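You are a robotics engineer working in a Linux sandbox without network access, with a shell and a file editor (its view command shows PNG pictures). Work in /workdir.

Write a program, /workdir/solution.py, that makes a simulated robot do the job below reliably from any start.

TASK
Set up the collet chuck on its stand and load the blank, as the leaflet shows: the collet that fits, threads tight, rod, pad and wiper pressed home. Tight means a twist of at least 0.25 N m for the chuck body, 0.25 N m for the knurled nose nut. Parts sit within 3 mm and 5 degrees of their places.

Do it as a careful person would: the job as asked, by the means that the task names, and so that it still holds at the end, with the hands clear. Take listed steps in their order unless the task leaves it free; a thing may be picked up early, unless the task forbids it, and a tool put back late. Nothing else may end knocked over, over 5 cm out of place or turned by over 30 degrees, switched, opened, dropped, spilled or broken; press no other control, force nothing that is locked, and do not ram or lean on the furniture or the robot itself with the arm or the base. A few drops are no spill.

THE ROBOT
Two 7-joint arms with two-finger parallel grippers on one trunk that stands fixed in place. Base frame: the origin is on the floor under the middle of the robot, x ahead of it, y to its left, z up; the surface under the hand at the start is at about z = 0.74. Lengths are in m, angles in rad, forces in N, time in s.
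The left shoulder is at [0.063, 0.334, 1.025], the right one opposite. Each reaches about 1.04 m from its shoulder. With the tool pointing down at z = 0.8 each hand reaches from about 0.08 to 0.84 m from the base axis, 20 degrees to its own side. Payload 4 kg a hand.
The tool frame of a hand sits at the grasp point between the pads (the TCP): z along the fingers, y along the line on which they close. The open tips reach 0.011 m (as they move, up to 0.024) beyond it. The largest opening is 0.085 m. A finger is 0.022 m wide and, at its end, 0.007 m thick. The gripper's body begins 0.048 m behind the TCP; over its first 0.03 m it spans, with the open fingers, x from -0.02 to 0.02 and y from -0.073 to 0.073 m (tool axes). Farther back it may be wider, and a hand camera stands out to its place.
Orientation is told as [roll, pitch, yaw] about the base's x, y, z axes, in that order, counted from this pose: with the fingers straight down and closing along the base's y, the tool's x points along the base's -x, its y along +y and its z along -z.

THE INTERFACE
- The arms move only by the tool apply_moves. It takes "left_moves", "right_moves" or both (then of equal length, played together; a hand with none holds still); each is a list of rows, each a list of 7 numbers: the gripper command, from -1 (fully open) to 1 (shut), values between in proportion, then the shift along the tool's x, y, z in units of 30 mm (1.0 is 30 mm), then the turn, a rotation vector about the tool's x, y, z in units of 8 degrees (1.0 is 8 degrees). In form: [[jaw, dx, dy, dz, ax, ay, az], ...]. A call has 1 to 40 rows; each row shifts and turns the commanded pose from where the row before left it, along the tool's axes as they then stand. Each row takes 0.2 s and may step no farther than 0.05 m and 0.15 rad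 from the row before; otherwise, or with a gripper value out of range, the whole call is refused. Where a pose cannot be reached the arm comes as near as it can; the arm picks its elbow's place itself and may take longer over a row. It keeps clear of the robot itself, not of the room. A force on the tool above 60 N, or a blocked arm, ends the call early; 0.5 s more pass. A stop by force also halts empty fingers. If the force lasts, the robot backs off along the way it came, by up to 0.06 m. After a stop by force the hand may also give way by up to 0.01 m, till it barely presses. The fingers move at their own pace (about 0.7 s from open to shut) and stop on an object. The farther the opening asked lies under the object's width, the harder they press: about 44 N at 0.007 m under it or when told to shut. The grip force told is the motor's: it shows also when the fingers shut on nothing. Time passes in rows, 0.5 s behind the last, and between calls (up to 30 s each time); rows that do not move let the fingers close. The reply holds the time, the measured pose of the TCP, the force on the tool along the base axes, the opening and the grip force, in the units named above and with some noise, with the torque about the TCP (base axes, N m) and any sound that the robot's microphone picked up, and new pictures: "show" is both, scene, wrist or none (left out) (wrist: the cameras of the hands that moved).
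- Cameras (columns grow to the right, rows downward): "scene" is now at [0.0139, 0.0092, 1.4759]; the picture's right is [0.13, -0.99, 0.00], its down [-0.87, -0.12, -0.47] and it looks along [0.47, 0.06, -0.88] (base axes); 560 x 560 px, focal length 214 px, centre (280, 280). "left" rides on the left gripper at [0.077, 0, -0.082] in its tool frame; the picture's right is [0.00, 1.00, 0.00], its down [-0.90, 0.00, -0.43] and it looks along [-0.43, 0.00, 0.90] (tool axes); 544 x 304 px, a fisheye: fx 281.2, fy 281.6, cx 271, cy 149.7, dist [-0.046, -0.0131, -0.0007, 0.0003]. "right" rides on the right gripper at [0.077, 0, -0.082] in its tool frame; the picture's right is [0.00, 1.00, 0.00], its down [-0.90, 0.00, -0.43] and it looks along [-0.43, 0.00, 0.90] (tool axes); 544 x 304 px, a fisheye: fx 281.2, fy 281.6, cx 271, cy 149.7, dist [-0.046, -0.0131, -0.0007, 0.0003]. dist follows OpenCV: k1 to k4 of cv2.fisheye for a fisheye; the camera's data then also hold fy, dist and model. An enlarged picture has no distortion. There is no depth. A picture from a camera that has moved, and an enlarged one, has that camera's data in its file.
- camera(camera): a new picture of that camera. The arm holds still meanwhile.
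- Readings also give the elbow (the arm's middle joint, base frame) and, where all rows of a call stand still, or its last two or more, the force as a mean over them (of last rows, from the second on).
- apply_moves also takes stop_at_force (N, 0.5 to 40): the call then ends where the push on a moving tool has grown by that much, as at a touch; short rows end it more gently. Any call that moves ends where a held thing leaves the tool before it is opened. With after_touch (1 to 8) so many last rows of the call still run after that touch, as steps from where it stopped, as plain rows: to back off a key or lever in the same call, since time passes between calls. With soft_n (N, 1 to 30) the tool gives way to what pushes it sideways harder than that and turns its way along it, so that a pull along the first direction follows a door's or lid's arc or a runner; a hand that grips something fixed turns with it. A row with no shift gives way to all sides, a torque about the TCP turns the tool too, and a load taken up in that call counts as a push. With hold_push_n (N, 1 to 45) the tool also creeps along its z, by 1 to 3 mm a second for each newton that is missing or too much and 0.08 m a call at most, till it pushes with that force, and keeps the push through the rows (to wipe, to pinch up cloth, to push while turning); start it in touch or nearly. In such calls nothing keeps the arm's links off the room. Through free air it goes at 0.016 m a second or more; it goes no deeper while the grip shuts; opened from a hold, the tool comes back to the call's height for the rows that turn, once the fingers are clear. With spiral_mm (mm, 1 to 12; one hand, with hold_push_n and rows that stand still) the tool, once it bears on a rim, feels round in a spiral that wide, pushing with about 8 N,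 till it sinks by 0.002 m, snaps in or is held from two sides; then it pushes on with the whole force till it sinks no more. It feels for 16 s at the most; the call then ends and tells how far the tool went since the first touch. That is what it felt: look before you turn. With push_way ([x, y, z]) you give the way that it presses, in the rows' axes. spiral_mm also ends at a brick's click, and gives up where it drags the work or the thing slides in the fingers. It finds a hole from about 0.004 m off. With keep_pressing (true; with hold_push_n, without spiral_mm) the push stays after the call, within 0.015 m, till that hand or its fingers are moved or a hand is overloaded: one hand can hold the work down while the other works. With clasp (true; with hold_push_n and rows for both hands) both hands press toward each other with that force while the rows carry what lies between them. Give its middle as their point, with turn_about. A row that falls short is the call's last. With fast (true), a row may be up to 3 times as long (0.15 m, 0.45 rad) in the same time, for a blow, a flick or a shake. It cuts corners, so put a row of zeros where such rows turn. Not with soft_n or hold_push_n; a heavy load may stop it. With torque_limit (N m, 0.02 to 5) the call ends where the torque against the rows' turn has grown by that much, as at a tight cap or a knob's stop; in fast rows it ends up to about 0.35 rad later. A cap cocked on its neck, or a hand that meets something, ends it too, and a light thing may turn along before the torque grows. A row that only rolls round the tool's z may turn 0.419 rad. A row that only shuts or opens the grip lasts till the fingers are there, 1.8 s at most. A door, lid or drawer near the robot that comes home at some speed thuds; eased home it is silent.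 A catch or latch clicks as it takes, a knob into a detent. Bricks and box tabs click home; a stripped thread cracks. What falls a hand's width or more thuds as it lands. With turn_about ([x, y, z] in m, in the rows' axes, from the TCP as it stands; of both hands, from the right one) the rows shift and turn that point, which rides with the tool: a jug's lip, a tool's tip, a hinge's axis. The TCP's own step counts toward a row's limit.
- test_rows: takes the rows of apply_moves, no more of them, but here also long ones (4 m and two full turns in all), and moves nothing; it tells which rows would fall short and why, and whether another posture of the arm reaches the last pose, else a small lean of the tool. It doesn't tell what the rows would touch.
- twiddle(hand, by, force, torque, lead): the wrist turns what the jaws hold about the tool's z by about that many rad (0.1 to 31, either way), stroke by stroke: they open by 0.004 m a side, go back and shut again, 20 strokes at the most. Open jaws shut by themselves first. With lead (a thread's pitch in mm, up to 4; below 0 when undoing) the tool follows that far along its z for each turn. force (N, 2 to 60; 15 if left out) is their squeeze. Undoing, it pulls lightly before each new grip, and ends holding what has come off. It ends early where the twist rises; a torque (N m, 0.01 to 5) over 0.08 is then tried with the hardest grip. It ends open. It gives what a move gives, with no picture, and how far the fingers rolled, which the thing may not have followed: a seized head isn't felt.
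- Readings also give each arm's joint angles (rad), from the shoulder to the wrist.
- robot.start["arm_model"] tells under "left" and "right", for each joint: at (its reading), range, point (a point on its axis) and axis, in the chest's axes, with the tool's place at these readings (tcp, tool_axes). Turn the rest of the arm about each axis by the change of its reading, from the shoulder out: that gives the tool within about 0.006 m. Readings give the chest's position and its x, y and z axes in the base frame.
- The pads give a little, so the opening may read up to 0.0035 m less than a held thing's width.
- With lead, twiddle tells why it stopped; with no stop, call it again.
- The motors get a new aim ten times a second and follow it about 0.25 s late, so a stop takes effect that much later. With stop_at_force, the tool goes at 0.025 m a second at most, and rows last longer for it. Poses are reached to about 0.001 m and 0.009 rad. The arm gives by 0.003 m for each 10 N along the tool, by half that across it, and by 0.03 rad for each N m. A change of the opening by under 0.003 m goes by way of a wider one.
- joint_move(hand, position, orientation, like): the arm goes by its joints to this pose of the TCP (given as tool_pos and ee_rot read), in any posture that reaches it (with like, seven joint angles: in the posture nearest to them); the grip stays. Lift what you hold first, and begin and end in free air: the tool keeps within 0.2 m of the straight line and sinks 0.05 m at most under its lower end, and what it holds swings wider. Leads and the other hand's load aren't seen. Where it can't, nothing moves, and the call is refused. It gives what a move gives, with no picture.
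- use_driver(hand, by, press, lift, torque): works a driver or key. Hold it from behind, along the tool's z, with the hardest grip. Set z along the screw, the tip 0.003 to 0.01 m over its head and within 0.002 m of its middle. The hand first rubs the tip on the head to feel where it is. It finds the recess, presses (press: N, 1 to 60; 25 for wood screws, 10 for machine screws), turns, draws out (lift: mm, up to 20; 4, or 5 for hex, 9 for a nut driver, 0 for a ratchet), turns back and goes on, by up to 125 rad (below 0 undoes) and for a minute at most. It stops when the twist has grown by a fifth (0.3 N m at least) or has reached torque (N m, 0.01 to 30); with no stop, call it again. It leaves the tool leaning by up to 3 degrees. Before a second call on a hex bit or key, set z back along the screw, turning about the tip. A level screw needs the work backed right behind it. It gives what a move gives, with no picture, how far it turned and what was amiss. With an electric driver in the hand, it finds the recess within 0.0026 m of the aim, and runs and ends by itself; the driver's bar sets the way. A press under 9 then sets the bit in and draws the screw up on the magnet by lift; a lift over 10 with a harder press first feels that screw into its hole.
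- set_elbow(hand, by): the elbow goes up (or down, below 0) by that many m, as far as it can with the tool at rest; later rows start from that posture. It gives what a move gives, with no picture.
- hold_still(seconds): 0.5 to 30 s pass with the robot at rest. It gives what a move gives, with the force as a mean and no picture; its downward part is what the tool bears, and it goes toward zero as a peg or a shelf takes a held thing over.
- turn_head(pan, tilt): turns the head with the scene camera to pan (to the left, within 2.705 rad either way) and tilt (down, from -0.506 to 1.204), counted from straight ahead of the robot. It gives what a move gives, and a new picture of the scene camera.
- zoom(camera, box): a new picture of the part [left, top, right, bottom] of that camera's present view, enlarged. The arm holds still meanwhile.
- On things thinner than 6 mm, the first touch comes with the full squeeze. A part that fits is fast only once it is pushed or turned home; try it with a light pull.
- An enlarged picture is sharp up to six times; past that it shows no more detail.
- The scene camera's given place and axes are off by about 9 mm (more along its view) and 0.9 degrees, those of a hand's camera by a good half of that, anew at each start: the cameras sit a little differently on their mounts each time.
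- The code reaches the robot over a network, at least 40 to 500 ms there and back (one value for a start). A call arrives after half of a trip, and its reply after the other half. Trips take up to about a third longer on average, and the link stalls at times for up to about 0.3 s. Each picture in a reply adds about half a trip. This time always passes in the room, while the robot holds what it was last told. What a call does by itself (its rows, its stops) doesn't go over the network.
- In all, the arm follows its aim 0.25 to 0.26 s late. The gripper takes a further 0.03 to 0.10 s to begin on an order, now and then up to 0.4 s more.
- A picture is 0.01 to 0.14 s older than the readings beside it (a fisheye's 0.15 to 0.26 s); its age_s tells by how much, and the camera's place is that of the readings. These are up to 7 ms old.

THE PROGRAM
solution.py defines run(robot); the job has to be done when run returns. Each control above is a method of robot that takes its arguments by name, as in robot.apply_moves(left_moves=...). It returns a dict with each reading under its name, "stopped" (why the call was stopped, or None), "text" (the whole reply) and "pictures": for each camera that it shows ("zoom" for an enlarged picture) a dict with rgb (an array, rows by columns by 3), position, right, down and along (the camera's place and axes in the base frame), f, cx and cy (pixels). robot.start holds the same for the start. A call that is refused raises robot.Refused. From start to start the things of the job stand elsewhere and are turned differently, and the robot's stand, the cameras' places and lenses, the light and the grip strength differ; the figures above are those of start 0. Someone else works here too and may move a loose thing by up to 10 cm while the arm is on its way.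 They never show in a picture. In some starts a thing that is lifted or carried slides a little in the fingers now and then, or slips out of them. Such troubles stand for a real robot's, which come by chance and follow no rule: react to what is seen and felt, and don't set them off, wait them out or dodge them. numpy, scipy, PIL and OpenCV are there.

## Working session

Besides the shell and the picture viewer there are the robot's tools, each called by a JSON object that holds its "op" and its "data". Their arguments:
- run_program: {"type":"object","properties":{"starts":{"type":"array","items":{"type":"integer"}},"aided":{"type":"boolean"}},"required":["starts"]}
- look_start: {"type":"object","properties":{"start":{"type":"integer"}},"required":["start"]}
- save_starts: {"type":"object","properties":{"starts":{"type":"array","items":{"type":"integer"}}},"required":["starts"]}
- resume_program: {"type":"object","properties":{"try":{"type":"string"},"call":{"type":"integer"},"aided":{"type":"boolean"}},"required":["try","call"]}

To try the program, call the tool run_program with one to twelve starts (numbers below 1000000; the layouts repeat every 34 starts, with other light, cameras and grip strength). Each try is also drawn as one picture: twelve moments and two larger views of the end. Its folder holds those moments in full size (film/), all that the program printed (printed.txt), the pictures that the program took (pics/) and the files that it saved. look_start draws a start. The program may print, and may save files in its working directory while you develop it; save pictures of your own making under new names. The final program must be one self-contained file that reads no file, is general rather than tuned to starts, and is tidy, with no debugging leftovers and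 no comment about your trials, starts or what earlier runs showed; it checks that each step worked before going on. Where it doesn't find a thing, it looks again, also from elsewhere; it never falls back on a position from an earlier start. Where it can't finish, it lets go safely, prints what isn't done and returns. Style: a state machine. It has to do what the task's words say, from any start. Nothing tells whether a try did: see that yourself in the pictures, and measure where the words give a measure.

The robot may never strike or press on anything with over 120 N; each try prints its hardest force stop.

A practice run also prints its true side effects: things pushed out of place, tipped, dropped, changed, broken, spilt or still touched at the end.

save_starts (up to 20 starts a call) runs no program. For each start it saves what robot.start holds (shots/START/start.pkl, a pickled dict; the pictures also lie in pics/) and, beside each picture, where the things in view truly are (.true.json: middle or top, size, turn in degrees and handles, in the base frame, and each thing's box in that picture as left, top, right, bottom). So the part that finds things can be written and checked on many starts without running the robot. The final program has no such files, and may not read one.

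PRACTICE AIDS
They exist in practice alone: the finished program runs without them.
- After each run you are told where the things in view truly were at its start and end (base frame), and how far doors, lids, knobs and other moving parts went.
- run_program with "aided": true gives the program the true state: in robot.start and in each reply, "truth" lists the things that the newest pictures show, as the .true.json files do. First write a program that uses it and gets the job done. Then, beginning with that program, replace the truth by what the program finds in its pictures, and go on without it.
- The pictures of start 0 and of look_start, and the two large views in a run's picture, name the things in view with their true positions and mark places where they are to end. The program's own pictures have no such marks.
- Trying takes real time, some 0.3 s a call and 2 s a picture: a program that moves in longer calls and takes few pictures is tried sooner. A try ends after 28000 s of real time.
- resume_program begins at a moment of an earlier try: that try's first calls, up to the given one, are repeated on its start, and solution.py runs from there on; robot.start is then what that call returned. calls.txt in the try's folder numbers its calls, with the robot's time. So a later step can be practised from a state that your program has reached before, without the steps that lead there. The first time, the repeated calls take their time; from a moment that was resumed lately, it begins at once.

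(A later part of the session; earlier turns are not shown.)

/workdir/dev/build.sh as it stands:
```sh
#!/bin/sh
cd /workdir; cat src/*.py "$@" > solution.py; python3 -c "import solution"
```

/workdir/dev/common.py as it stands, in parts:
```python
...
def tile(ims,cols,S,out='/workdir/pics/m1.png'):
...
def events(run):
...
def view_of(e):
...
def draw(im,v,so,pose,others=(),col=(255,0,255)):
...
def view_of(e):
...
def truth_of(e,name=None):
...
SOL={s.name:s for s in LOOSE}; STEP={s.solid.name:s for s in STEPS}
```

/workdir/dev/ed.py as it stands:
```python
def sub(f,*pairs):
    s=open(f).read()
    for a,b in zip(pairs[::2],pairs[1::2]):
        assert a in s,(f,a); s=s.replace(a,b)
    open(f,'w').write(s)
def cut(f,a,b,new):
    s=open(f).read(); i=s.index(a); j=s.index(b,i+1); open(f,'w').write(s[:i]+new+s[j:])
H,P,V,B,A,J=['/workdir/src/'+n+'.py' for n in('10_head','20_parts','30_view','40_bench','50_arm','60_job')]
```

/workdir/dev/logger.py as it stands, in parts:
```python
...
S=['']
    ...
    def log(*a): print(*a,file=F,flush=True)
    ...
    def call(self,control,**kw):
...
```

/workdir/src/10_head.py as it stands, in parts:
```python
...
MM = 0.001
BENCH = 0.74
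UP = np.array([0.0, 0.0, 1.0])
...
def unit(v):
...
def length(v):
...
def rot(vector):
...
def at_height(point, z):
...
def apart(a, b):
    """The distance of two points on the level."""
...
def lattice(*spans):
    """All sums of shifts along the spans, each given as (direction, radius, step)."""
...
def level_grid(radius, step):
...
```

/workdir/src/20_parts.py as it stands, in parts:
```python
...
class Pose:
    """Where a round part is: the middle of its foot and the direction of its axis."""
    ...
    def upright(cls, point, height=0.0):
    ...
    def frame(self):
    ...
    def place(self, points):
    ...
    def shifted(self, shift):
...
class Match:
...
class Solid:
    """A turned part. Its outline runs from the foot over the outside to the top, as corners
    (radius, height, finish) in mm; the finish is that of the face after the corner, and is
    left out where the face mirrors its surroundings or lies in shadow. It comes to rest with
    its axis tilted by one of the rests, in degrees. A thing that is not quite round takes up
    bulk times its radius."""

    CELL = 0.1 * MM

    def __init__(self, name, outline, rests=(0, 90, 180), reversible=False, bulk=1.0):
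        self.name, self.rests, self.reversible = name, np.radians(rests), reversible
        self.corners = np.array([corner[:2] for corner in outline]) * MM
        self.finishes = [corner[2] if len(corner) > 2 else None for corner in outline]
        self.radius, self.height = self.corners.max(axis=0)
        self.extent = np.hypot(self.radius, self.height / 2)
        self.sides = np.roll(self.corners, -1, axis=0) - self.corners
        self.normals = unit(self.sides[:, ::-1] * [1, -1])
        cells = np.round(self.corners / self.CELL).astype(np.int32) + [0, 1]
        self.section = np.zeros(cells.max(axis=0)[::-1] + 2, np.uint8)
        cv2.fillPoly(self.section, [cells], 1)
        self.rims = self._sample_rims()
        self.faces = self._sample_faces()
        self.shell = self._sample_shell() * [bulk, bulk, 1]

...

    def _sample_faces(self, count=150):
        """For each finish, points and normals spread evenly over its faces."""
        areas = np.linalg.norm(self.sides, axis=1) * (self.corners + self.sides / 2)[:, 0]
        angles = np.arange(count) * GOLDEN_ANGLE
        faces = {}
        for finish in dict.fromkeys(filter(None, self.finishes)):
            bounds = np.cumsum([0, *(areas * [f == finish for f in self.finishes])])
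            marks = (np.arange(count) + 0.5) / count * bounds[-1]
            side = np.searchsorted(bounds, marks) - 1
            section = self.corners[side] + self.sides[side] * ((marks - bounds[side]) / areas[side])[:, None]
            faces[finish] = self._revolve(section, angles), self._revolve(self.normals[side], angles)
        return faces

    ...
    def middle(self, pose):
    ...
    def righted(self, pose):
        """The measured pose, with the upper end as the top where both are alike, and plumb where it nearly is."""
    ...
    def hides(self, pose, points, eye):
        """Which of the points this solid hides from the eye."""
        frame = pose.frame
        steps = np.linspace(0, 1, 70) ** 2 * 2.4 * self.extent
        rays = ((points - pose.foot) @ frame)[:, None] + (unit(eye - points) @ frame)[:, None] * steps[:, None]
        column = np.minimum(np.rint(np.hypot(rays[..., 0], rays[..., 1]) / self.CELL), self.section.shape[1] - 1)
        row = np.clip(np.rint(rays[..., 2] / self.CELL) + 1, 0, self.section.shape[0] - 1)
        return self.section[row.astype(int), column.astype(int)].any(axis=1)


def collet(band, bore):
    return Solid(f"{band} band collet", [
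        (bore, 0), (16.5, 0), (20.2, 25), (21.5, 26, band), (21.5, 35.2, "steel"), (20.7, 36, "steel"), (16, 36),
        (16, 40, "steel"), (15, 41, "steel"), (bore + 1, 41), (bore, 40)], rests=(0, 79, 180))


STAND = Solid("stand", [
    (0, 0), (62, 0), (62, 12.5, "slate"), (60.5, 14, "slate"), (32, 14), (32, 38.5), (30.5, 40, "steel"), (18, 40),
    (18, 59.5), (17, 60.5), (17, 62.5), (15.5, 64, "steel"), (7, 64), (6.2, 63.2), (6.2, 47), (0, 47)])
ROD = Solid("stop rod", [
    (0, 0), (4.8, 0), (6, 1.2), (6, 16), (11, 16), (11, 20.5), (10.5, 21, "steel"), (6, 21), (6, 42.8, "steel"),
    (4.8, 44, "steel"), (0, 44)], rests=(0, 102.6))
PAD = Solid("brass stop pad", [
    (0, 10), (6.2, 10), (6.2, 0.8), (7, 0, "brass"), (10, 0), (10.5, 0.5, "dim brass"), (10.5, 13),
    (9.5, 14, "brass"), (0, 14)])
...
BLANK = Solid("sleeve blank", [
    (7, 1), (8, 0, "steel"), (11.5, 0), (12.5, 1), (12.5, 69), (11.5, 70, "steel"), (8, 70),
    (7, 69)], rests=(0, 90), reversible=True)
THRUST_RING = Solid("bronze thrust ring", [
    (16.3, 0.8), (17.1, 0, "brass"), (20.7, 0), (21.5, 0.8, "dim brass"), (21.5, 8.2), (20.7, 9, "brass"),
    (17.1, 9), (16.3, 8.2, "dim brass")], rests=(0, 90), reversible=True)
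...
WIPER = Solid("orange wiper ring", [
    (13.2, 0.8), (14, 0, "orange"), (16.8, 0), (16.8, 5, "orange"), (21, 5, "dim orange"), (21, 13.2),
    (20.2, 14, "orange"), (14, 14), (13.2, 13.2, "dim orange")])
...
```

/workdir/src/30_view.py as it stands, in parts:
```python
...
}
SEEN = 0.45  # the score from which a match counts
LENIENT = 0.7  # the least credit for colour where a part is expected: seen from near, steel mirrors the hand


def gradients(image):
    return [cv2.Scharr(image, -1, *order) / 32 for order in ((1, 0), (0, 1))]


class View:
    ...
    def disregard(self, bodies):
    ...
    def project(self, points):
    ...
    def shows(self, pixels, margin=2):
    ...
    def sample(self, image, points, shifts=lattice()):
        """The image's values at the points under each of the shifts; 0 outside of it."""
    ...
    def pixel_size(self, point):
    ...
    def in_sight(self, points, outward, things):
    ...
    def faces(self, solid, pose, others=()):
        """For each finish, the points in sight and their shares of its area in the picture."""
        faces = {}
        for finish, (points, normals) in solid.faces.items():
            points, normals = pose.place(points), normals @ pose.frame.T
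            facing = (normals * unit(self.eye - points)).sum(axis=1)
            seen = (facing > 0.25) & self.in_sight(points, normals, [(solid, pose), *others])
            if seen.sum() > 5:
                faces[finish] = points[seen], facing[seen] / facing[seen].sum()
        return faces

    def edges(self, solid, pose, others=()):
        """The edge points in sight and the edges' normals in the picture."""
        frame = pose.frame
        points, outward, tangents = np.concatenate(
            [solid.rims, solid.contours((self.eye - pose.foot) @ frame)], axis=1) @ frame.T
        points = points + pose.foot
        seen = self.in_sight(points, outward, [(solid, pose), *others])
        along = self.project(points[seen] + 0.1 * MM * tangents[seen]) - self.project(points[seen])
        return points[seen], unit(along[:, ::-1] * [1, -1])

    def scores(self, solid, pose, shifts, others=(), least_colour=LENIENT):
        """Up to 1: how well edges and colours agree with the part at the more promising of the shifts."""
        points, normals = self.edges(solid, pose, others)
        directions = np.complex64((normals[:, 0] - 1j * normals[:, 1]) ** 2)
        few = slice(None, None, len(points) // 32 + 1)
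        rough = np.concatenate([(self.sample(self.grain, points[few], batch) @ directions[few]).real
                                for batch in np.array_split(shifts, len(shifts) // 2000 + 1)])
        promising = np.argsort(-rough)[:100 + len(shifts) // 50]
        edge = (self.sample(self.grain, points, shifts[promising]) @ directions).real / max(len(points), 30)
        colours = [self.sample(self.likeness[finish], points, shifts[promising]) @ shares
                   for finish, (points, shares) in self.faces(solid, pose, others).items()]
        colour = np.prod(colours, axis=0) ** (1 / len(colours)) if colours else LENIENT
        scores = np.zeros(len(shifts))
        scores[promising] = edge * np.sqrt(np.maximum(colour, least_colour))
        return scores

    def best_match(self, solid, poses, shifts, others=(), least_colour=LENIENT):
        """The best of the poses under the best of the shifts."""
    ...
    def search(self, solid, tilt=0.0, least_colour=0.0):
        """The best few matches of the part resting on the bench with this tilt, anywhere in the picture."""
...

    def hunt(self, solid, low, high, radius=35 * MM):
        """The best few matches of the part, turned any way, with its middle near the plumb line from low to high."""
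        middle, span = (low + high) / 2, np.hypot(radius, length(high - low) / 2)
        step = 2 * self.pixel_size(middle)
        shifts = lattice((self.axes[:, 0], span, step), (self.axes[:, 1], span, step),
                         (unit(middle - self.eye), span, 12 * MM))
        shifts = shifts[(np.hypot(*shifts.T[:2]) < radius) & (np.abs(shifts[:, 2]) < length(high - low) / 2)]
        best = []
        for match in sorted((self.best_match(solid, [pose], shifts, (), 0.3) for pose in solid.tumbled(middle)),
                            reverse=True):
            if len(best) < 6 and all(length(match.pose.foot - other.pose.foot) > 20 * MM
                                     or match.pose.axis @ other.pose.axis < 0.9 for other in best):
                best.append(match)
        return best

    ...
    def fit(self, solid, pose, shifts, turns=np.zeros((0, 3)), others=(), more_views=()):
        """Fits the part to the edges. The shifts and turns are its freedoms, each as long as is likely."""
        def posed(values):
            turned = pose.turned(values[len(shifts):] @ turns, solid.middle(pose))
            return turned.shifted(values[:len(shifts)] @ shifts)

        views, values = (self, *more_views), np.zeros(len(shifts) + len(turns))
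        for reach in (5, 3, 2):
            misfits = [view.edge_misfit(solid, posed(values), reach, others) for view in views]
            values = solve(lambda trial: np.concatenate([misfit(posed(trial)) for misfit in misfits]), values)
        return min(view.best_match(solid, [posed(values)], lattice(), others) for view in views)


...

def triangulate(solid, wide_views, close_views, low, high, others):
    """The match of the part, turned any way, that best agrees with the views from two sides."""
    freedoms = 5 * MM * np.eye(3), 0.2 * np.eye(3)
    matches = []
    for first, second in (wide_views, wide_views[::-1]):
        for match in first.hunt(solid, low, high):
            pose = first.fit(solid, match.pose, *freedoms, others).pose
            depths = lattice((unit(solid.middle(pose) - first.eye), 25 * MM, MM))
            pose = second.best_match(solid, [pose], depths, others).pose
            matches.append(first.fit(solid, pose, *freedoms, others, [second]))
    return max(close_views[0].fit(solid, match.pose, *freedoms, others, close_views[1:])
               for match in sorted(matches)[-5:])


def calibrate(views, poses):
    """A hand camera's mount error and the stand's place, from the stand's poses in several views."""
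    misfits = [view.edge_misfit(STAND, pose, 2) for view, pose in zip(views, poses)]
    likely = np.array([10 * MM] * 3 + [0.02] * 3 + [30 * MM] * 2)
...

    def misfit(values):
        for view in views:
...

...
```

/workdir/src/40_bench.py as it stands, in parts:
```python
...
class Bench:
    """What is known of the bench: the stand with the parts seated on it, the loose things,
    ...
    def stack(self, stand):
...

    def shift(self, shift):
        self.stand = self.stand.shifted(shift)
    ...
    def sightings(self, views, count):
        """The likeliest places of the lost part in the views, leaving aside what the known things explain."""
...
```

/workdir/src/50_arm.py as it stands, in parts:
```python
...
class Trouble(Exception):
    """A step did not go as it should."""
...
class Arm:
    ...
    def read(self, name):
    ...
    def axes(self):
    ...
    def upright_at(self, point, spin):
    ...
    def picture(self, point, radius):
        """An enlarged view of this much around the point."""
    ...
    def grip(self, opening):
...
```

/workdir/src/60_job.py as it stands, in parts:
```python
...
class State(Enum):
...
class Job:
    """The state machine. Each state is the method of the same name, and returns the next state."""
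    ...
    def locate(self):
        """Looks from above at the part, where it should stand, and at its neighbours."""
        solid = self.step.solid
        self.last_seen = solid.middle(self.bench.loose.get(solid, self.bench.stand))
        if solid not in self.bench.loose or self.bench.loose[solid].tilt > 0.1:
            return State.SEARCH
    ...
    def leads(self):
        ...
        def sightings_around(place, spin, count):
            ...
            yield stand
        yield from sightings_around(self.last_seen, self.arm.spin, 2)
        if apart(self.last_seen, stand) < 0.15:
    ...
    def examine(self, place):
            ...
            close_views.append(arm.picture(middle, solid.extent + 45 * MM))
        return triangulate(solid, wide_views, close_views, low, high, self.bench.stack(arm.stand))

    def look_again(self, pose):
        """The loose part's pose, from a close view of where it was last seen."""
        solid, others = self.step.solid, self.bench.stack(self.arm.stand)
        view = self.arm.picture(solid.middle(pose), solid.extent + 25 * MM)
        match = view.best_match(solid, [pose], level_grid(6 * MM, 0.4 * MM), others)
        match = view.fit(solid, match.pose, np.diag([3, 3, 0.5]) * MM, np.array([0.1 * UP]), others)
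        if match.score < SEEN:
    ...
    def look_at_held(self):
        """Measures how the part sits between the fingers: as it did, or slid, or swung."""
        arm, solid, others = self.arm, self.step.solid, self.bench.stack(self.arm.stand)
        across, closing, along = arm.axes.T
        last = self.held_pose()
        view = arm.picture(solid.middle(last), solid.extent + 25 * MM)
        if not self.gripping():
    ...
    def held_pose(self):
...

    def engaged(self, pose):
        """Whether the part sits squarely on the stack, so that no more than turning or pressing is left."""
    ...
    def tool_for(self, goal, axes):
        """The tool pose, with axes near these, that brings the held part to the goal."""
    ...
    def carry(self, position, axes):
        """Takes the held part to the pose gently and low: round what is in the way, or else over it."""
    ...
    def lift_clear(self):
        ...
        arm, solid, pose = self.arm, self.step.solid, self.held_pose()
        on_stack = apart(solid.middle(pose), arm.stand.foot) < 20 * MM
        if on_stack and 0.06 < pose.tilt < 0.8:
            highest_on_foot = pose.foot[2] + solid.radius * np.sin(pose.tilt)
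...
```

```bash
cd /workdir && cat > dev/a4.py <<'E'
import re,glob,sys
for f in sorted(glob.glob(f'runs/{sys.argv[1]}_start*/log.txt')):
    d='-';sl=''
    for l in open(f):
        if l.startswith('== DROP'): d=l.split()[-1]
        if 'TROUBLE' in l: sl='slip' if 'left the tool' in l else 'trbl'
        if 'FELL' in l:
            m=re.match(r'\s+FELL (.*) \[(.*)\] (\d+) from stand (\d+)',l); c=[float(x) for x in m[2].split()]
            print(f"\n{f[14:16]} {m[1].split()[-2 if 'ring' in m[1] else -1][:6]:6} d{d:>4} {sl:4} -> r{m[4]:>4} z{c[2]:5.0f} t{m[3]:>4}",end=' '); sl=''; d='-'
        if ' examine ' in l:
            m=re.search(r'@(\d+) examine \[.*?\] (\S+) \[(.*?)\] tilt (\S+) \| T \[(.*?)\]',l); e=[float(x) for x in m[3].split()]; c=[float(x) for x in m[5].split()]
            print(f"@{m[1]} {m[2]} err {sum((a-b)**2 for a,b in zip(e,c))**.5:.0f} t {float(m[4]):.0f}",end='')
E
python3 dev/a4.py 013; echo; grep -B2 -A0 "fell short" runs/013_start42/log.txt | cut -c1-330; grep -B5 "TROUBLE.*row 3 " runs/013_start42/log.txt | cut -c1-150
```

```text
35 rod    d  76      -> r  73 z   10 t 103 @51 0.43 err 21 t 144
35 pad    d   - trbl -> r 126 z    7 t   0 @67 0.87 err 1 t 1
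35 spacer d  79      -> r 145 z    5 t   0 @88 0.9 err 2 t 1
35 body   d  75      -> r1281 z -713 t  90 
35 collet d  63      -> r 147 z   20 t 180 @175 0.57 err 1 t 179
35 blank  d  53      -> r 335 z   13 t  90 @206 0.63 err 2 t 91
35 thrust d  68      -> r 280 z    4 t   0 @231 0.89 err 1 t 1
35 nut    d  35      -> r 189 z   18 t 180 @268 0.64 err 2 t 179
35 wiper  d  77      -> r 228 z    7 t 180 @317 0.82 err 1 t 180
39 rod    d  87      -> r  83 z   10 t 103 @56 0.45 err 23 t 158
39 pad    d  98      -> r 499 z -684 t  90 
39 spacer d  35      -> r 152 z    5 t 180 @111 0.92 err 2 t 1
39 body   d  37      -> r 133 z   27 t  90 @139 0.63 err 1 t 90
39 collet d  37      -> r 114 z   20 t  76 @166 0.49 err 1 t 75
39 blank  d  75      -> r 108 z   13 t  90 @187 0.55 err 2 t 89
39 thrust d  30      -> r 113 z    4 t 180 @213 0.91 err 1 t 0
39 nut    d  71      -> r 271 z   18 t 180 @246 0.7 err 1 t 180
39 wiper  d  23      -> r 312 z    7 t 180 @279 0.86 err 1 t 180
42 rod    d  24      -> r  76 z   10 t 103 @65 0.3 err 38 t 162
42 pad    d  65      -> r 136 z    7 t   0 @87 0.88 err 1 t 0
42 spacer d  63      -> r 142 z    5 t 180 @130 0.92 err 2 t 1
42 body   d  92      -> r 383 z   27 t  90 @164 0.63 err 2 t 88
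42 collet d  95      -> r  96 z   21 t   0 @188 0.76 err 1 t 0
42 blank  d  91      -> r 199 z   13 t  90 @222 0.48 err 2 t 92
42 thrust d   - slip -> r 253 z    4 t   0 @242 0.91 err 1 t 1
42 nut    d  64      -> r 454 z -676 t   0 
42 wiper  d  52      -> r 137 z    7 t 180 @292 0.85 err 0 t 179
43 rod    d  60      -> r  84 z   12 t  73 @67 0.56 err 42 t 127
43 pad    d  72      -> r 134 z   10 t  90 @88 0.39 err 3 t 29
43 spacer d  23      -> r 151 z   17 t  26 @111 0.89 err 1 t 26
43 body   d  75      -> r 221 z   27 t  90 @145 0.62 err 2 t 89
43 collet d  39      -> r 366 z   20 t  76 @178 0.52 err 2 t 74
43 blank  d  89      -> r 105 z   13 t  90 @202 0.57 err 3 t 85
43 thrust d  61      -> r  94 z    4 t   0 @225 0.85 err 1 t 0
43 nut    d  65      -> r 136 z   18 t   0 @247 0.75 err 1 t 0
43 wiper  d  23      -> r 142 z    7 t 180 @272 0.84 err 1 t 179
44 rod    d  48      -> r 109 z   10 t 103 @56 0.52 err 2 t 102
44 pad    d 106      -> r 108 z    7 t   0 @78 0.91 err 1 t 0
44 spacer d  89      -> r  99 z    5 t   0 @105 0.91 err 1 t 1
44 body   d  92      -> r 107 z   27 t  90 @128 0.58 err 2 t 90
44 collet d  83      -> r  81 z   21 t   0 @151 0.76 err 1 t 1
44 blank  d  91      -> r 115 z   13 t  90 @178 0.38 err 3 t 89
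44 thrust d  30      -> r 232 z    4 t   0 @217 0.92 err 1 t 1
44 nut    d  55      -> r 189 z   18 t 180 @242 0.73 err 1 t 179
44 wiper  d  47      -> r 141 z    7 t   0 @264 0.9 err 1 t 0
46 rod    d  88      -> r  77 z   10 t 103 @50 0.42 err 43 t 161
46 pad    d  91      -> r 209 z    7 t 180 @75 0.87 err 1 t 180
46 spacer d  25      -> r 160 z    5 t   0 @98 0.91 err 1 t 0
46 body   d 109      -> r 226 z   27 t  90 @150 0.56 err 1 t 88
46 collet d  30      -> r 108 z   20 t 180 @174 0.68 err 1 t 179
46 blank  d  99      -> r 100 z   13 t  90 @200 0.41 err 9 t 82
46 thrust d 102      -> r 102 z    4 t   0 @228 0.9 err 1 t 1
46 nut    d  64      -> r 189 z   18 t 180 @269 0.73 err 2 t 180
46 wiper  d 109      -> r 149 z    7 t   0 @290 0.89 err 0 t 1
    @229 fit hrust ring 0.89 [632.9 214.2   4.6] tilt 0.0 tool [-0.3 -0.1 34. ] | T [632. 214.   4.] tilt 0 yaw 148.0
  #230 516.7 l apply2 p [632.6 213.9  23.7] spin 4.7 lean 0.002 F [ 0.6  0.  -0.4] w 59.1
  #231 518.4 l apply1 p [632.7 213.9  24.1] spin 4.7 lean 0.002 F [ 0.5 -0.1  0.8] w 42.5
== INSPECT bronze thrust ring (call 231) cpu 187
  #232 520.3 l apply3 p [633.2 213.6  44. ] spin 4.7 lean 0.005 F [ 0.5 -0.3  0.7] w 0.1 stopped in row 3 (left hand): the held thing left the tool; t
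!! TROUBLE the left hand did not arrive: stopped in row 3 (left hand): the held thing left the tool; the commanded pose is now the measured one | T [6
```

```bash
cd /workdir && cat > dev/a5.py <<'E'
exec(open('/workdir/dev/common.py').read())
ims=[]
for a in sys.argv[1:]:
    s,n=a.split(':'); EV=events('013_start'+s if '_' not in s else s); i=next(i for i,e in enumerate(EV) if e['n']==int(n))
    for e in (EV[i-2],EV[i]):
        v=view_of(e); so=SOL[e['part']]; im=draw(v.rgb,v,so,Pose(*e['result'][1:])); c=np.int32(v.project(np.array(truth_of(e)['centre']))); h=int((so.extent+.02)/v.pixel_size(np.array(truth_of(e)['centre'])))
        ims.append(cv2.getRectSubPix(im,(2*h,2*h),tuple(map(float,c))))
tile(ims,6,270)
E
python3 dev/a5.py 35:51 42:65 43:67 44:56 46:50 43:88 44:178 46:200 39:166; for s in 35 43 46; do grep -B3 -A0 "TROUBLE.*left the tool" runs/013_start$s/log.txt | grep -E "DROP|TROUBLE|apply" | sed 's/stopped in.*measured one//' | cut -c1-130; done;  grep -B1 "fell short" runs/013_start42/log.txt | head -0; grep -n "cannot\|short\|reach" runs/013_start42/log.txt | cut -c1-300
```

```text
171:  #141 295.4 l apply40 p [617.3 -71.4 143.2] spin 2.0 lean 0.107 F [ 0.3  0.2 -4.4] w 53.6 left hand out of reach, approached as far as the arm can: row 39 (row 39: joint 4 at its end (1 is at the shoulder); short by 0.012 m and 0.0 rad) J [ 0.6  1.3  0.3  0.  -0.3  1.9 -1.1]
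```

View /workdir/pics/m1.png

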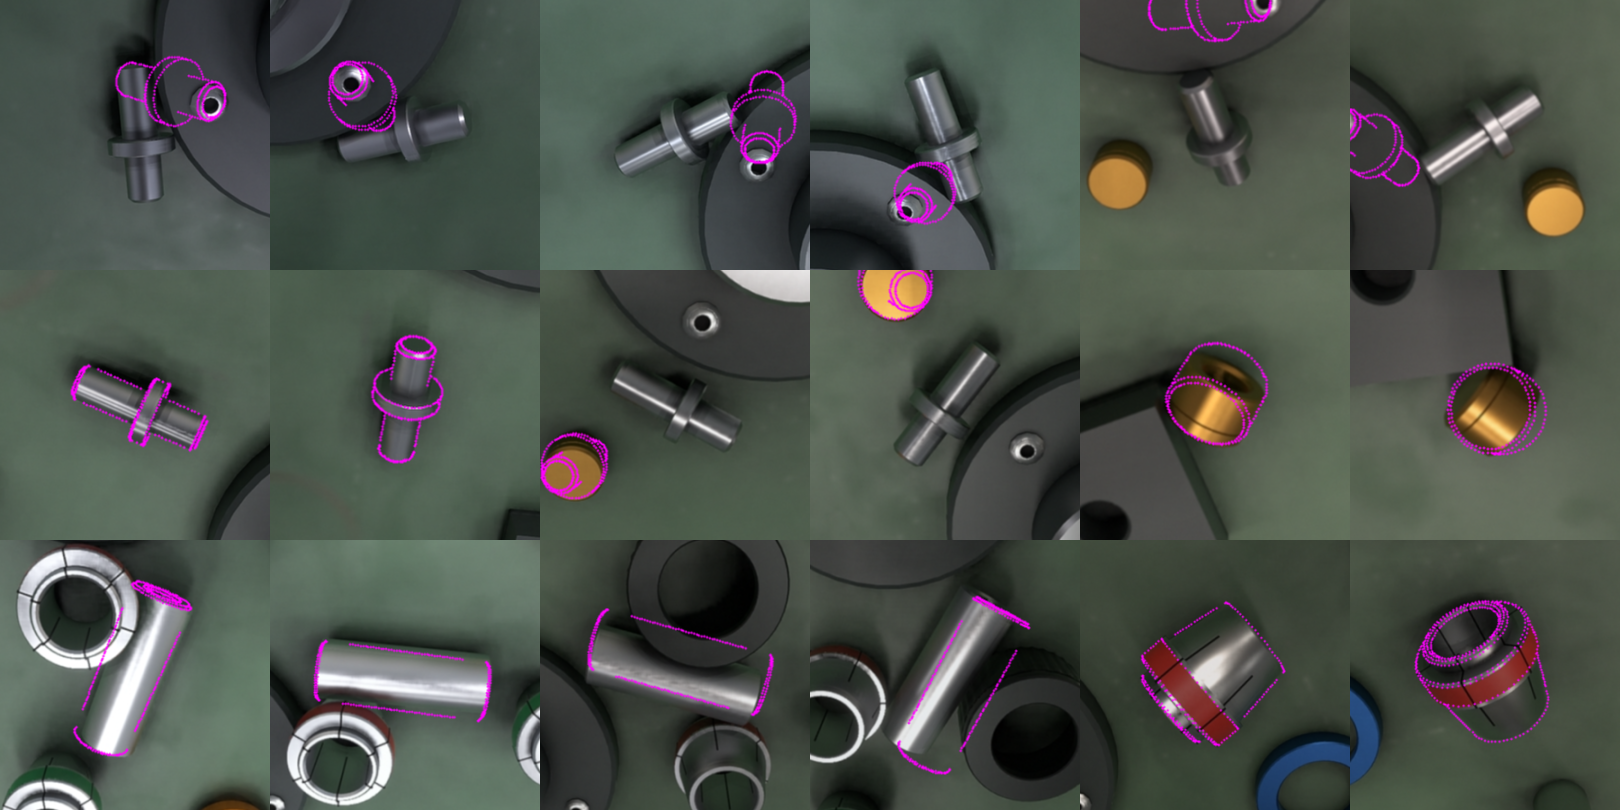

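```bash
cd /workdir && for s in 35 43 46; do grep -B1 "apply.*left the tool" runs/013_start$s/log.txt | sed 's/(.* hand): the held.*//' | cut -c1-130; done; cat > /tmp/e2.py <<'E'
exec(open('/workdir/dev/ed.py').read())
sub(P,'''    (0, 0), (4.8, 0), (6, 1.2), (6, 16), (11, 16), (11, 20.5), (10.5, 21, "steel"), (6, 21), (6, 42.8, "steel"),
    (4.8, 44, "steel"), (0, 44)]''','''    (0, 0, "steel"), (4.8, 0), (6, 1.2, "steel"), (6, 16, "steel"), (11, 16, "steel"), (11, 20.5),
    (10.5, 21, "steel"), (6, 21, "steel"), (6, 42.8, "steel"), (4.8, 44, "steel"), (0, 44)]''',
'(10.5, 0.5, "dim brass")','(10.5, 0.5, "brass")',
'''        (bore, 0), (16.5, 0), (20.2, 25), (21.5, 26, band), (21.5, 35.2, "steel"), (20.7, 36, "steel"), (16, 36),
        (16, 40, "steel"), (15, 41, "steel"), (bore + 1, 41), (bore, 40)], rests=(0, 79, 180))''',
'''        (bore, 0, "steel"), (15.5, 0, "steel"), (20.2, 25), (21.5, 26, band), (21.5, 35.2, "steel"),
        (20.7, 36, "steel"), (16, 36), (16, 40, "steel"), (15, 41, "steel"), (bore + 1, 41),
        (bore, 40)], rests=(0, 76.5, 180))''',
'(11.5, 0), (12.5, 1), (12.5, 69)','(11.5, 0), (12.5, 1, "steel"), (12.5, 69)',
'(21.5, 0.8, "dim brass")','(21.5, 0.8, "brass")','(21, 5, "dim orange")','(21, 5, "orange")',
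'left out where the face mirrors its surroundings or lies in shadow.','left out where the face has no colour to go by.',
'''        rays = ((points - pose.foot) @ frame)[:, None] + (unit(eye - points) @ frame)[:, None] * steps[:, None]
        column = np.minimum(np.rint(np.hypot(rays[..., 0], rays[..., 1]) / self.CELL), self.section.shape[1] - 1)
        row = np.clip(np.rint(rays[..., 2] / self.CELL) + 1, 0, self.section.shape[0] - 1)
        return self.section[row.astype(int), column.astype(int)].any(axis=1)
''','''        rays = ((points - pose.foot) @ frame)[:, None] + (unit(eye - points) @ frame)[:, None] * steps[:, None]
        return self.depths(rays).any(axis=1)

    def depths(self, points):
        """How deep inside of it the points are, which are given in its own frame."""
        column = np.minimum(np.rint(np.hypot(points[..., 0], points[..., 1]) / self.CELL), self.section.shape[1] - 1)
        row = np.clip(np.rint(points[..., 2] / self.CELL) + 1, 0, self.section.shape[0] - 1)
        return self.section[row.astype(int), column.astype(int)]

    def has_room(self, pose, things):
        """Whether it can be at this pose without sinking into the bench or the things."""
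        points = pose.place(self.shell)
        depths = [other.depths((points - place.foot) @ place.frame).max() for other, place in things]
        return max([BENCH - points[:, 2].min(), *depths]) < 3 * MM
''',
'''        self.section = np.zeros(cells.max(axis=0)[::-1] + 2, np.uint8)
        cv2.fillPoly(self.section, [cells], 1)
''','''        filled = cv2.fillPoly(np.zeros(cells.max(axis=0)[::-1] + 2, np.uint8), [cells], 1)
        self.section = cv2.distanceTransform(filled, cv2.DIST_L2, 3) * self.CELL
''')
sub(V,'''            if seen.sum() > 5:
                faces[finish] = points[seen], facing[seen] / facing[seen].sum()
        return faces
''','''            mirrored = 2 * facing * normals[:, 2] - unit(self.eye - points)[:, 2]
            looks = {finish: mirrored > 0.3, SHADED[finish]: mirrored < -0.1} if finish in SHADED else {finish: True}
            for look, where in looks.items():
                if look and (seen & where).sum() > 5:
                    faces.append((look, points[seen & where], facing[seen & where] / facing[seen & where].sum()))
        return faces
''','''        """For each finish, the points in sight and their shares of its area in the picture."""
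        faces = {}''','''        """Each finish in sight, with its points and their shares of its area in the picture."""
        faces = []''','for finish, (points, shares) in self.faces(solid, pose, others).items()]','for finish, points, shares in self.faces(solid, pose, others)]',
'SEEN = 0.45','''SHADED = {"steel": None, "brass": "dim brass", "orange": "dim orange"}  # where they mirror the bench
SEEN = 0.45''',
'''        seen = self.in_sight(points, outward, [(solid, pose), *others])
        along''','''        seen = np.abs((tangents * unit(self.eye - points)).sum(axis=1)) < 0.9
        seen[seen] = self.in_sight(points[seen], outward[seen], [(solid, pose), *others])
        along''',
'def hunt(self, solid, low, high, radius=35 * MM):','def hunt(self, solid, low, high, radius, others):',
'''            if len(best) < 6 and all(length(match.pose.foot - other.pose.foot) > 20 * MM
                                     or match.pose.axis @ other.pose.axis < 0.9 for other in best):
''','''            new = all(length(match.pose.foot - other.pose.foot) > 20 * MM or match.pose.axis @ other.pose.axis < 0.9
                      for other in best)
            if new and len(best) < 6 and solid.has_room(match.pose.shifted(6 * MM * unit(self.eye - middle)), others):
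''')
sub(P,'def _sample_faces(self, count=150):','def _sample_faces(self, count=300):')
cut(V,'def triangulate','def calibrate','''def identify(solid, wide_views, close_views, low, high, others, radius=30 * MM):
    """The match of the part near the plumb line from low to high that best agrees with views from two sides:
    at rest on the bench, or else, if that is clearly better, propped up in any way."""
    def best_of(poses, freedoms):
        matches = [close_views[0].fit(solid, pose, *freedoms, others, close_views[1:]) for pose in poses]
        return max((match for match in matches if solid.has_room(match.pose, others)), default=Match(0.0, None))

    resting = best_of([view.best_match(solid, solid.resting(low, tilt), level_grid(radius, 0.7 * MM), (), 0.1).pose
                       for view in wide_views for tilt in solid.rests], SLIDING)
    if resting.score > PLAINLY_SEEN:
        return resting
    matches = []
    for first, second in (wide_views, wide_views[::-1]):
        for match in first.hunt(solid, low, high, radius, others):
            pose = first.fit(solid, match.pose, *TUMBLING, others).pose
            depths = lattice((unit(solid.middle(pose) - first.eye), 25 * MM, MM))
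            pose = second.best_match(solid, [pose], depths, others).pose
            matches.append(first.fit(solid, pose, *TUMBLING, others, [second]))
    propped = best_of([match.pose for match in sorted(matches)[-6:]], TUMBLING)
    return propped if propped.score > resting.score + 0.05 else resting


''')
sub(V,'LENIENT = 0.7','''PLAINLY_SEEN = 0.7
LENIENT = 0.7''','''

def gradients''','''
# A part's freedoms in a fit: shifts and turns, each as long as is likely.
SLIDING = np.diag([3, 3, 0.5]) * MM, np.array([0.1 * UP])
TUMBLING = 5 * MM * np.eye(3), 0.2 * np.eye(3)


def gradients''','''"""Fits the part to the edges. The shifts and turns are its freedoms, each as long as is likely."""''','''"""Fits the part to the edges, with these freedoms."""''',
'''        return min(view.best_match(solid, [posed(values)], lattice(), others) for view in views)
''','''        scores = [view.scores(solid, posed(values), lattice(), others) for view in views]
        return Match(float(np.mean(scores) + np.min(scores)) / 2, posed(values))
''')
sub(J,'np.diag([3, 3, 0.5]) * MM, np.array([0.1 * UP]), others','*SLIDING, others',
'''        return triangulate(solid, wide_views, close_views, low, high, self.bench.stack(arm.stand))''',
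'''        for view in wide_views:
            view.disregard(pose.place(thing.shell) for thing, pose in self.bench.loose.items())
        return identify(solid, wide_views, close_views, low, high, self.bench.around(place, arm.stand))''',
'solid, others = self.step.solid, self.bench.stack(self.arm.stand)\n        view = self.arm.picture(solid.middle(pose)',
'solid = self.step.solid\n        others = self.bench.around(pose.foot, self.arm.stand, without=solid)\n        view = self.arm.picture(solid.middle(pose)',
'''        arm, solid, others = self.arm, self.step.solid, self.bench.stack(self.arm.stand)
        across, closing, along = arm.axes.T
        last = self.held_pose()
''','''        arm, solid, last = self.arm, self.step.solid, self.held_pose()
        across, closing, along = arm.axes.T
        others = self.bench.stack(arm.stand) if last.foot[2] < BENCH + self.bench.top and self.over_stack(last) else []
''',
'''        on_stack = apart(solid.middle(pose), arm.stand.foot) < 20 * MM
''','''        on_stack = self.over_stack(pose)
''','''    def engaged(self, pose):''','''    def over_stack(self, pose):
        return apart(self.step.solid.middle(pose), self.arm.stand.foot) < 20 * MM

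    def engaged(self, pose):''')
sub(B,'''    def shift(self, shift):''','''    def around(self, place, stand, without=None):
        """The things that may touch or hide what is at this place."""
        return [(solid, pose) for solid, pose in (*self.stack(stand), *self.loose.items())
                if solid is not without and apart(pose.foot, place) < 0.12]

    def shift(self, shift):''')
E
python3 /tmp/e2.py; cat > dev/t7.py <<'E'
exec(open('/workdir/dev/common.py').read())
from multiprocessing import Pool
cv2.setNumThreads(1)
SOL['stand']=STAND
def cases(pat):
    for r in sorted(glob.glob('/workdir/runs/'+pat)):
        EV=events(r.split('/')[-1]); ex=[e for e in EV if 'place' in e]
        for i in range(0,len(ex),4): yield ex[i:i+4]
def bench_of(e):
    b=Bench(); b.stand=Pose.upright(e['stand']); b.loose={SOL[n]:Pose(*p) for n,p in e['loose'].items()}; b.seats={SOL[n]:v for n,v in e.get('seats',{'stand':0}).items()}; b.lost=SOL[e['part']]; return b
def go(a):
    es,name=a; e=es[-1]; so=SOL[name or e['part']]; b=bench_of(e); place=e['place']; vs=[view_of(x) for x in es]; t0=time.process_time()
    low,high=(STEP[so.name].seat-20*MM,b.top) if apart(place,b.stand.foot)<.01 else (0,15*MM)
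    low,high=at_height(place,BENCH+low),at_height(place,BENCH+high+so.extent)
    for v in vs[::2]: v.disregard(p.place(s.shell) for s,p in b.loose.items())
    m=identify(so,vs[::2],vs[1::2],low,high,b.around(place,b.stand)); t=truth_of(e,so.name)
    there=apart(np.array(t['centre']),place)<.03
    if not m.pose: return f"{e['run'][9:]}:{e['n']} {so.name.split()[-2 if 'ring' in so.name else -1][:4]} {'' if there else 'NEG '}none"
    tl=np.degrees(so.righted(m.pose).tilt); tt=min(t['tilt'],180-t['tilt']) if so.reversible else t['tilt']; err=length(so.middle(m.pose)-t['centre'])*1000
    return f"{e['run'][9:]}:{e['n']} {so.name.split()[-2 if 'ring' in so.name else -1][:4]} {m.score:.2f} "+(f"e{err:.0f} t{tt}"+(f" BAD{tl:.0f}" if err>3.5 or abs(tl-tt)>4 else '') if there else f'NEG t{tl:.0f}')+f" {time.process_time()-t0:.0f}s"
if __name__=='__main__':
    cs=[c for c in cases(sys.argv[1]) if len(sys.argv)<3 or any(k in c[0]['part'] for k in sys.argv[2].split(','))]
    with Pool(2) as p: out=p.map(go,[(c,sys.argv[3] if len(sys.argv)>3 else None) for c in cs],1)
    print(' | '.join(sorted(out,key=lambda s:s.split()[1])))
E
export OMP_NUM_THREADS=1 OPENBLAS_NUM_THREADS=1; time python3 dev/t7.py '01[23]_*'
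```

```text
== DROP blue spacer ring 79
  #78 184.5 l apply29 p [636.8 263.6 109.7] spin 4.2 lean 0.064 F [-0.1 -0.5 -0.4] w 0.0 stopped in row 25 
--
== DROP bronze thrust ring 68
  #221 491.8 l apply40 p [436.6 344.   46.6] spin 3.9 lean 0.024 F [-0.8  0.  -0.2] w 0.3 stopped in row 23 
      MOVED brass stop pad [0.578, 0.143, 0.75] [0.519, 0.195, 0.751] 90
  #125 261.4 l apply20 p [625.2  80.3 159.3] spin 2.8 lean 0.065 F [-0.7  0.4  0.1] w 0.0 stopped in row 20 
--
== DROP bronze thrust ring 61
  #215 477.7 r apply28 p [541.7  40.4 139.3] spin 4.1 lean 0.009 F [0.5 0.3 1.6] w 0.2 stopped in row 24 
--
== DROP knurled nose nut 65
  #237 519.7 r apply31 p [513.  -69.  112.7] spin 2.6 lean 0.033 F [-0.8 -0.7 -0.6] w 0.0 stopped in row 20 
== DROP blue spacer ring 25
  #88 201.8 l apply25 p [651.7 132.4  93.7] spin 3.0 lean 0.030 F [ 0.4 -0.2  1.7] w 0.1 stopped in row 14 
35:206 blan 0.76 e1 t90 1s | 39:187 blan 0.70 e1 t90 2s | 42:222 blan 0.68 e2 t90 13s | 43:202 blan 0.72 e1 t90 2s | 44:178 blan 0.61 e1 t90 15s | 46:200 blan 0.68 e1 t90 16s | 39:139 body 0.66 e1 t90 32s | 42:164 body 0.69 e2 t90 30s | 43:145 body 0.65 e2 t90 32s | 44:128 body 0.67 e2 t90 27s | 46:150 body 0.67 e1 t90 32s | 2:194 coll 0.76 e1 t0 2s | 35:175 coll 0.76 e1 t180 2s | 39:166 coll 0.59 e1 t76 20s | 42:188 coll 0.76 e1 t0 3s | 43:178 coll 0.67 e1 t76 18s | 44:151 coll 0.76 e1 t0 3s | 46:174 coll 0.80 e1 t180 2s | 35:268 nut 0.68 e2 t180 22s | 39:246 nut 0.73 e1 t180 2s | 43:247 nut 0.74 e1 t0 2s | 44:242 nut 0.72 e0 t180 2s | 46:269 nut 0.74 e1 t180 2s | 35:67 pad 0.88 e1 t0 1s | 42:87 pad 0.89 e1 t0 2s | 43:88 pad 0.68 e2 t90 6s | 44:78 pad 0.92 e1 t0 2s | 46:75 pad 0.88 e1 t180 1s | 7:64 rod NEG none | 7:72 rod NEG none | 35:51 rod 0.66 e2 t103 11s | 39:56 rod 0.55 e1 t103 13s | 42:65 rod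 0.61 e0 t103 12s | 43:67 rod 0.57 e2 t73 13s | 44:56 rod 0.66 e2 t103 11s | 46:50 rod 0.59 e0 t103 12s | 35:88 spac 0.90 e2 t0 1s | 39:111 spac 0.92 e2 t0 2s | 42:130 spac 0.93 e2 t0 1s | 43:111 spac 0.89 e1 t26 11s | 44:105 spac 0.91 e1 t0 1s | 46:98 spac 0.92 e1 t0 1s | 35:231 thru 0.89 e1 t0 1s | 39:213 thru 0.91 e1 t0 1s | 42:242 thru 0.91 e1 t0 1s | 43:225 thru 0.89 e1 t0 1s | 44:217 thru 0.92 e1 t0 1s | 46:228 thru 0.91 e1 t0 2s | 35:317 wipe 0.82 e1 t180 2s | 39:279 wipe 0.87 e1 t180 2s | 42:292 wipe 0.87 e0 t180 2s | 43:272 wipe 0.84 e1 t180 2s | 44:264 wipe 0.90 e1 t0 2s | 46:290 wipe 0.89 e0 t0 2s
real	3m46.301s
user	7m18.590s
sys	0m1.035s
```

```bash
cd /workdir && cat > dev/t8.py <<'E'
__name__='x'; exec(open('/workdir/dev/t7.py').read()); __name__='__main__'
def go2(r):
    EV=events(r.split('/')[-1]); out=[]; i=0
    while i<len(EV):
        e=EV[i]; i+=1
        if e['state']!='search' or 'place' in e: continue
        es=[e]
        if e['cam']=='scene': es=EV[i-1:i+7]; i+=7
        b=bench_of(e); vs=[view_of(x) for x in es]; t=truth_of(es[-1]); c=np.array(t['centre'])
        vis=c[2]>.7 and any(v.shows(v.project(c),10) and not v.sample(v.screened,c[None])[0,0] for v in vs)
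        nxt=next((x for x in EV[i:] if 'place' in x and x['part']==e['part']),None)
        vis=vis and nxt and apart(np.array(truth_of(nxt)['centre']),c)<.01
        t0=time.process_time(); pl=b.sightings(vs,3); k=[j for j,p in enumerate(pl) if apart(p,c)<.02]
        out.append(f"{e['n']}{e['cam'][0]} {e['part'].split()[-2 if 'ring' in e['part'] else -1][:4]} {'' if vis else 'hid'}{k if k or not vis else 'MISS'}/{len(pl)} {time.process_time()-t0:.0f}s")
    return r[-2:]+' '+' | '.join(out)
with Pool(2) as p: print('\n'.join(p.map(go2,sorted(glob.glob('/workdir/runs/'+sys.argv[1])),1)))
E
export OMP_NUM_THREADS=1 OPENBLAS_NUM_THREADS=1; time python3 dev/t8.py '013_*'; python3 dev/t7.py '013_*' pad,thrust 'stop rod'; python3 dev/t7.py '013_*' rod 'sleeve blank'
```

```text
35 45l rod [0]/3 4s | 61l pad [0]/2 3s | 82l spac [0]/2 3s | 125l body hid[]/2 7s | 128s body hid[]/3 55s | 169l coll [0]/3 6s | 190l blan hid[]/2 4s | 193s blan [0]/3 30s | 225l thru [0]/1 3s | 252l nut hid[]/2 6s | 255s nut [0]/3 47s | 301l wipe [0]/1 5s | 304s wipe [0]/3 38s
39 50l rod [1]/3 4s | 77l pad hid[]/2 3s | 80s pad hid[]/3 23s | 105l spac [0]/3 3s | 133l body [0]/3 7s | 160l coll [0]/2 6s | 181l blan [0]/3 4s | 206l thru [0]/2 3s | 230r nut hid[]/2 6s | 233s nut [0]/3 47s | 263r wipe [0]/3 5s | 266s wipe [0]/3 38s
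42 59r rod [2]/3 4s | 81l pad [0]/3 3s | 124l spac [0]/3 3s | 148l body hid[]/3 7s | 151s body [0]/3 57s | 182r coll [0]/3 6s | 206r blan hid[]/2 4s | 209s blan [0]/3 30s | 236l thru [0]/3 3s | 258l nut hid[]/0 6s | 261s nut hid[]/3 47s | 286r wipe [0]/1 5s
43 61l rod [1]/3 5s | 82l pad [0]/3 3s | 105l spac hid[]/3 3s | 129l body [0]/3 7s | 132s body [0]/3 55s | 162r coll hid[]/2 6s | 165s coll [0]/3 48s | 196r blan [0]/3 4s | 219r thru [0]/1 3s | 241r nut [0]/1 6s | 266r wipe hid[0]/3 5s
44 50l rod [0]/3 5s | 72l pad [0]/2 3s | 99l spac [0]/3 3s | 122l body [0]/1 7s | 145r coll [0]/1 7s | 172r blan [0]/2 4s | 201l thru [0]/3 3s | 204s thru [0]/3 23s | 236r nut hid[]/2 6s | 258r wipe hid[]/1 5s
46 44r rod [0]/3 4s | 68r pad hid[0]/3 3s | 92l spac [0]/3 3s | 134l body hid[0]/3 7s | 137s body [0]/3 56s | 168r coll [0]/3 6s | 194r blan [0]/3 4s | 222l thru [0]/3 3s | 263r nut [0]/3 6s | 284r wipe [0]/3 5s
35:67 rod 0.18 NEG t103 14s | 35:231 rod 0.25 NEG t103 13s | 39:213 rod 0.28 NEG t103 13s | 42:87 rod -0.00 NEG t0 14s | 42:242 rod 0.18 NEG t103 13s | 43:88 rod 0.09 NEG t0 14s | 43:225 rod 0.20 NEG t50 15s | 44:78 rod 0.22 NEG t103 15s | 44:217 rod 0.25 NEG t103 13s | 46:75 rod 0.19 NEG t103 14s | 46:228 rod 0.19 NEG t103 14s
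Still running in the background as job /tmp/bash_jobs.1000/40aa35c87fb5 (pid 3592).
real	7m44.815s
user	14m5.653s
sys	0m2.334s
```

```bash
cd /workdir && sleep 45; tail -1 /tmp/bash_jobs.1000/40aa35c87fb5/stdout; python3 - <<'E'
exec(open('/workdir/dev/ed.py').read())
sub(J,'sightings_around(self.last_seen, self.arm.spin, 2)','sightings_around(self.last_seen, self.arm.spin, 3)')
E
cat > dev/ha.py <<'E'


def DEV(job,robot,log,T):
    rng=np.random.default_rng(int(abs(sum(robot.start['left_tool_pos']))*1e5)+SEED)
    done=set(); al,ex=Job.align,Job.examine
    def align(self):
        arm,so=self.arm,self.step.solid
        if so in done or self.troubles or rng.random()>PDROP: done.add(so); return al(self)
        done.add(so); S[0]='align'
        d=rng.uniform(0,.008) if rng.random()<PSTACK else rng.uniform(.015,.08); way=unit(at_height(arm.position-arm.stand.foot,0))
        if apart(arm.stand.foot+way*d,arm.shoulder)>.66: way=-way
        log('== DROP',so.name,round(d*1000))
        p,A=self.tool_for(Pose.upright(arm.stand.foot+way*d,self.bench.top+20*MM),arm.upright_at(arm.stand.foot,arm.spin))
        self.carry(p,rot(rng.normal(0,.03,3)*[1,1,0])@A)
        self.last_seen=arm.position; self.held=None; arm.grip(min(.085,self.step.width+.03)); self.link.call('hold_still',seconds=1)
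        return State.RECOVER
    def examine(self,place):
        if next(t for n,t in T.items() if n.endswith(self.step.solid.name))['centre'][2]<.7:
            self.troubles=99; raise Trouble('FLOOR')
        return ex(self,place)
    Job.align,Job.examine=align,examine
SEED,PDROP,PSTACK=0,1.0,.5
E
dev/build.sh dev/logger.py dev/ha.py
```

```text
35:51 blan NEG none | 39:56 blan 0.16 NEG t72 16s | 42:65 blan 0.14 NEG t66 15s | 43:67 blan 0.13 NEG t66 16s | 44:56 blan 0.23 NEG t90 15s | 46:50 blan 0.17 NEG t43 16s
```

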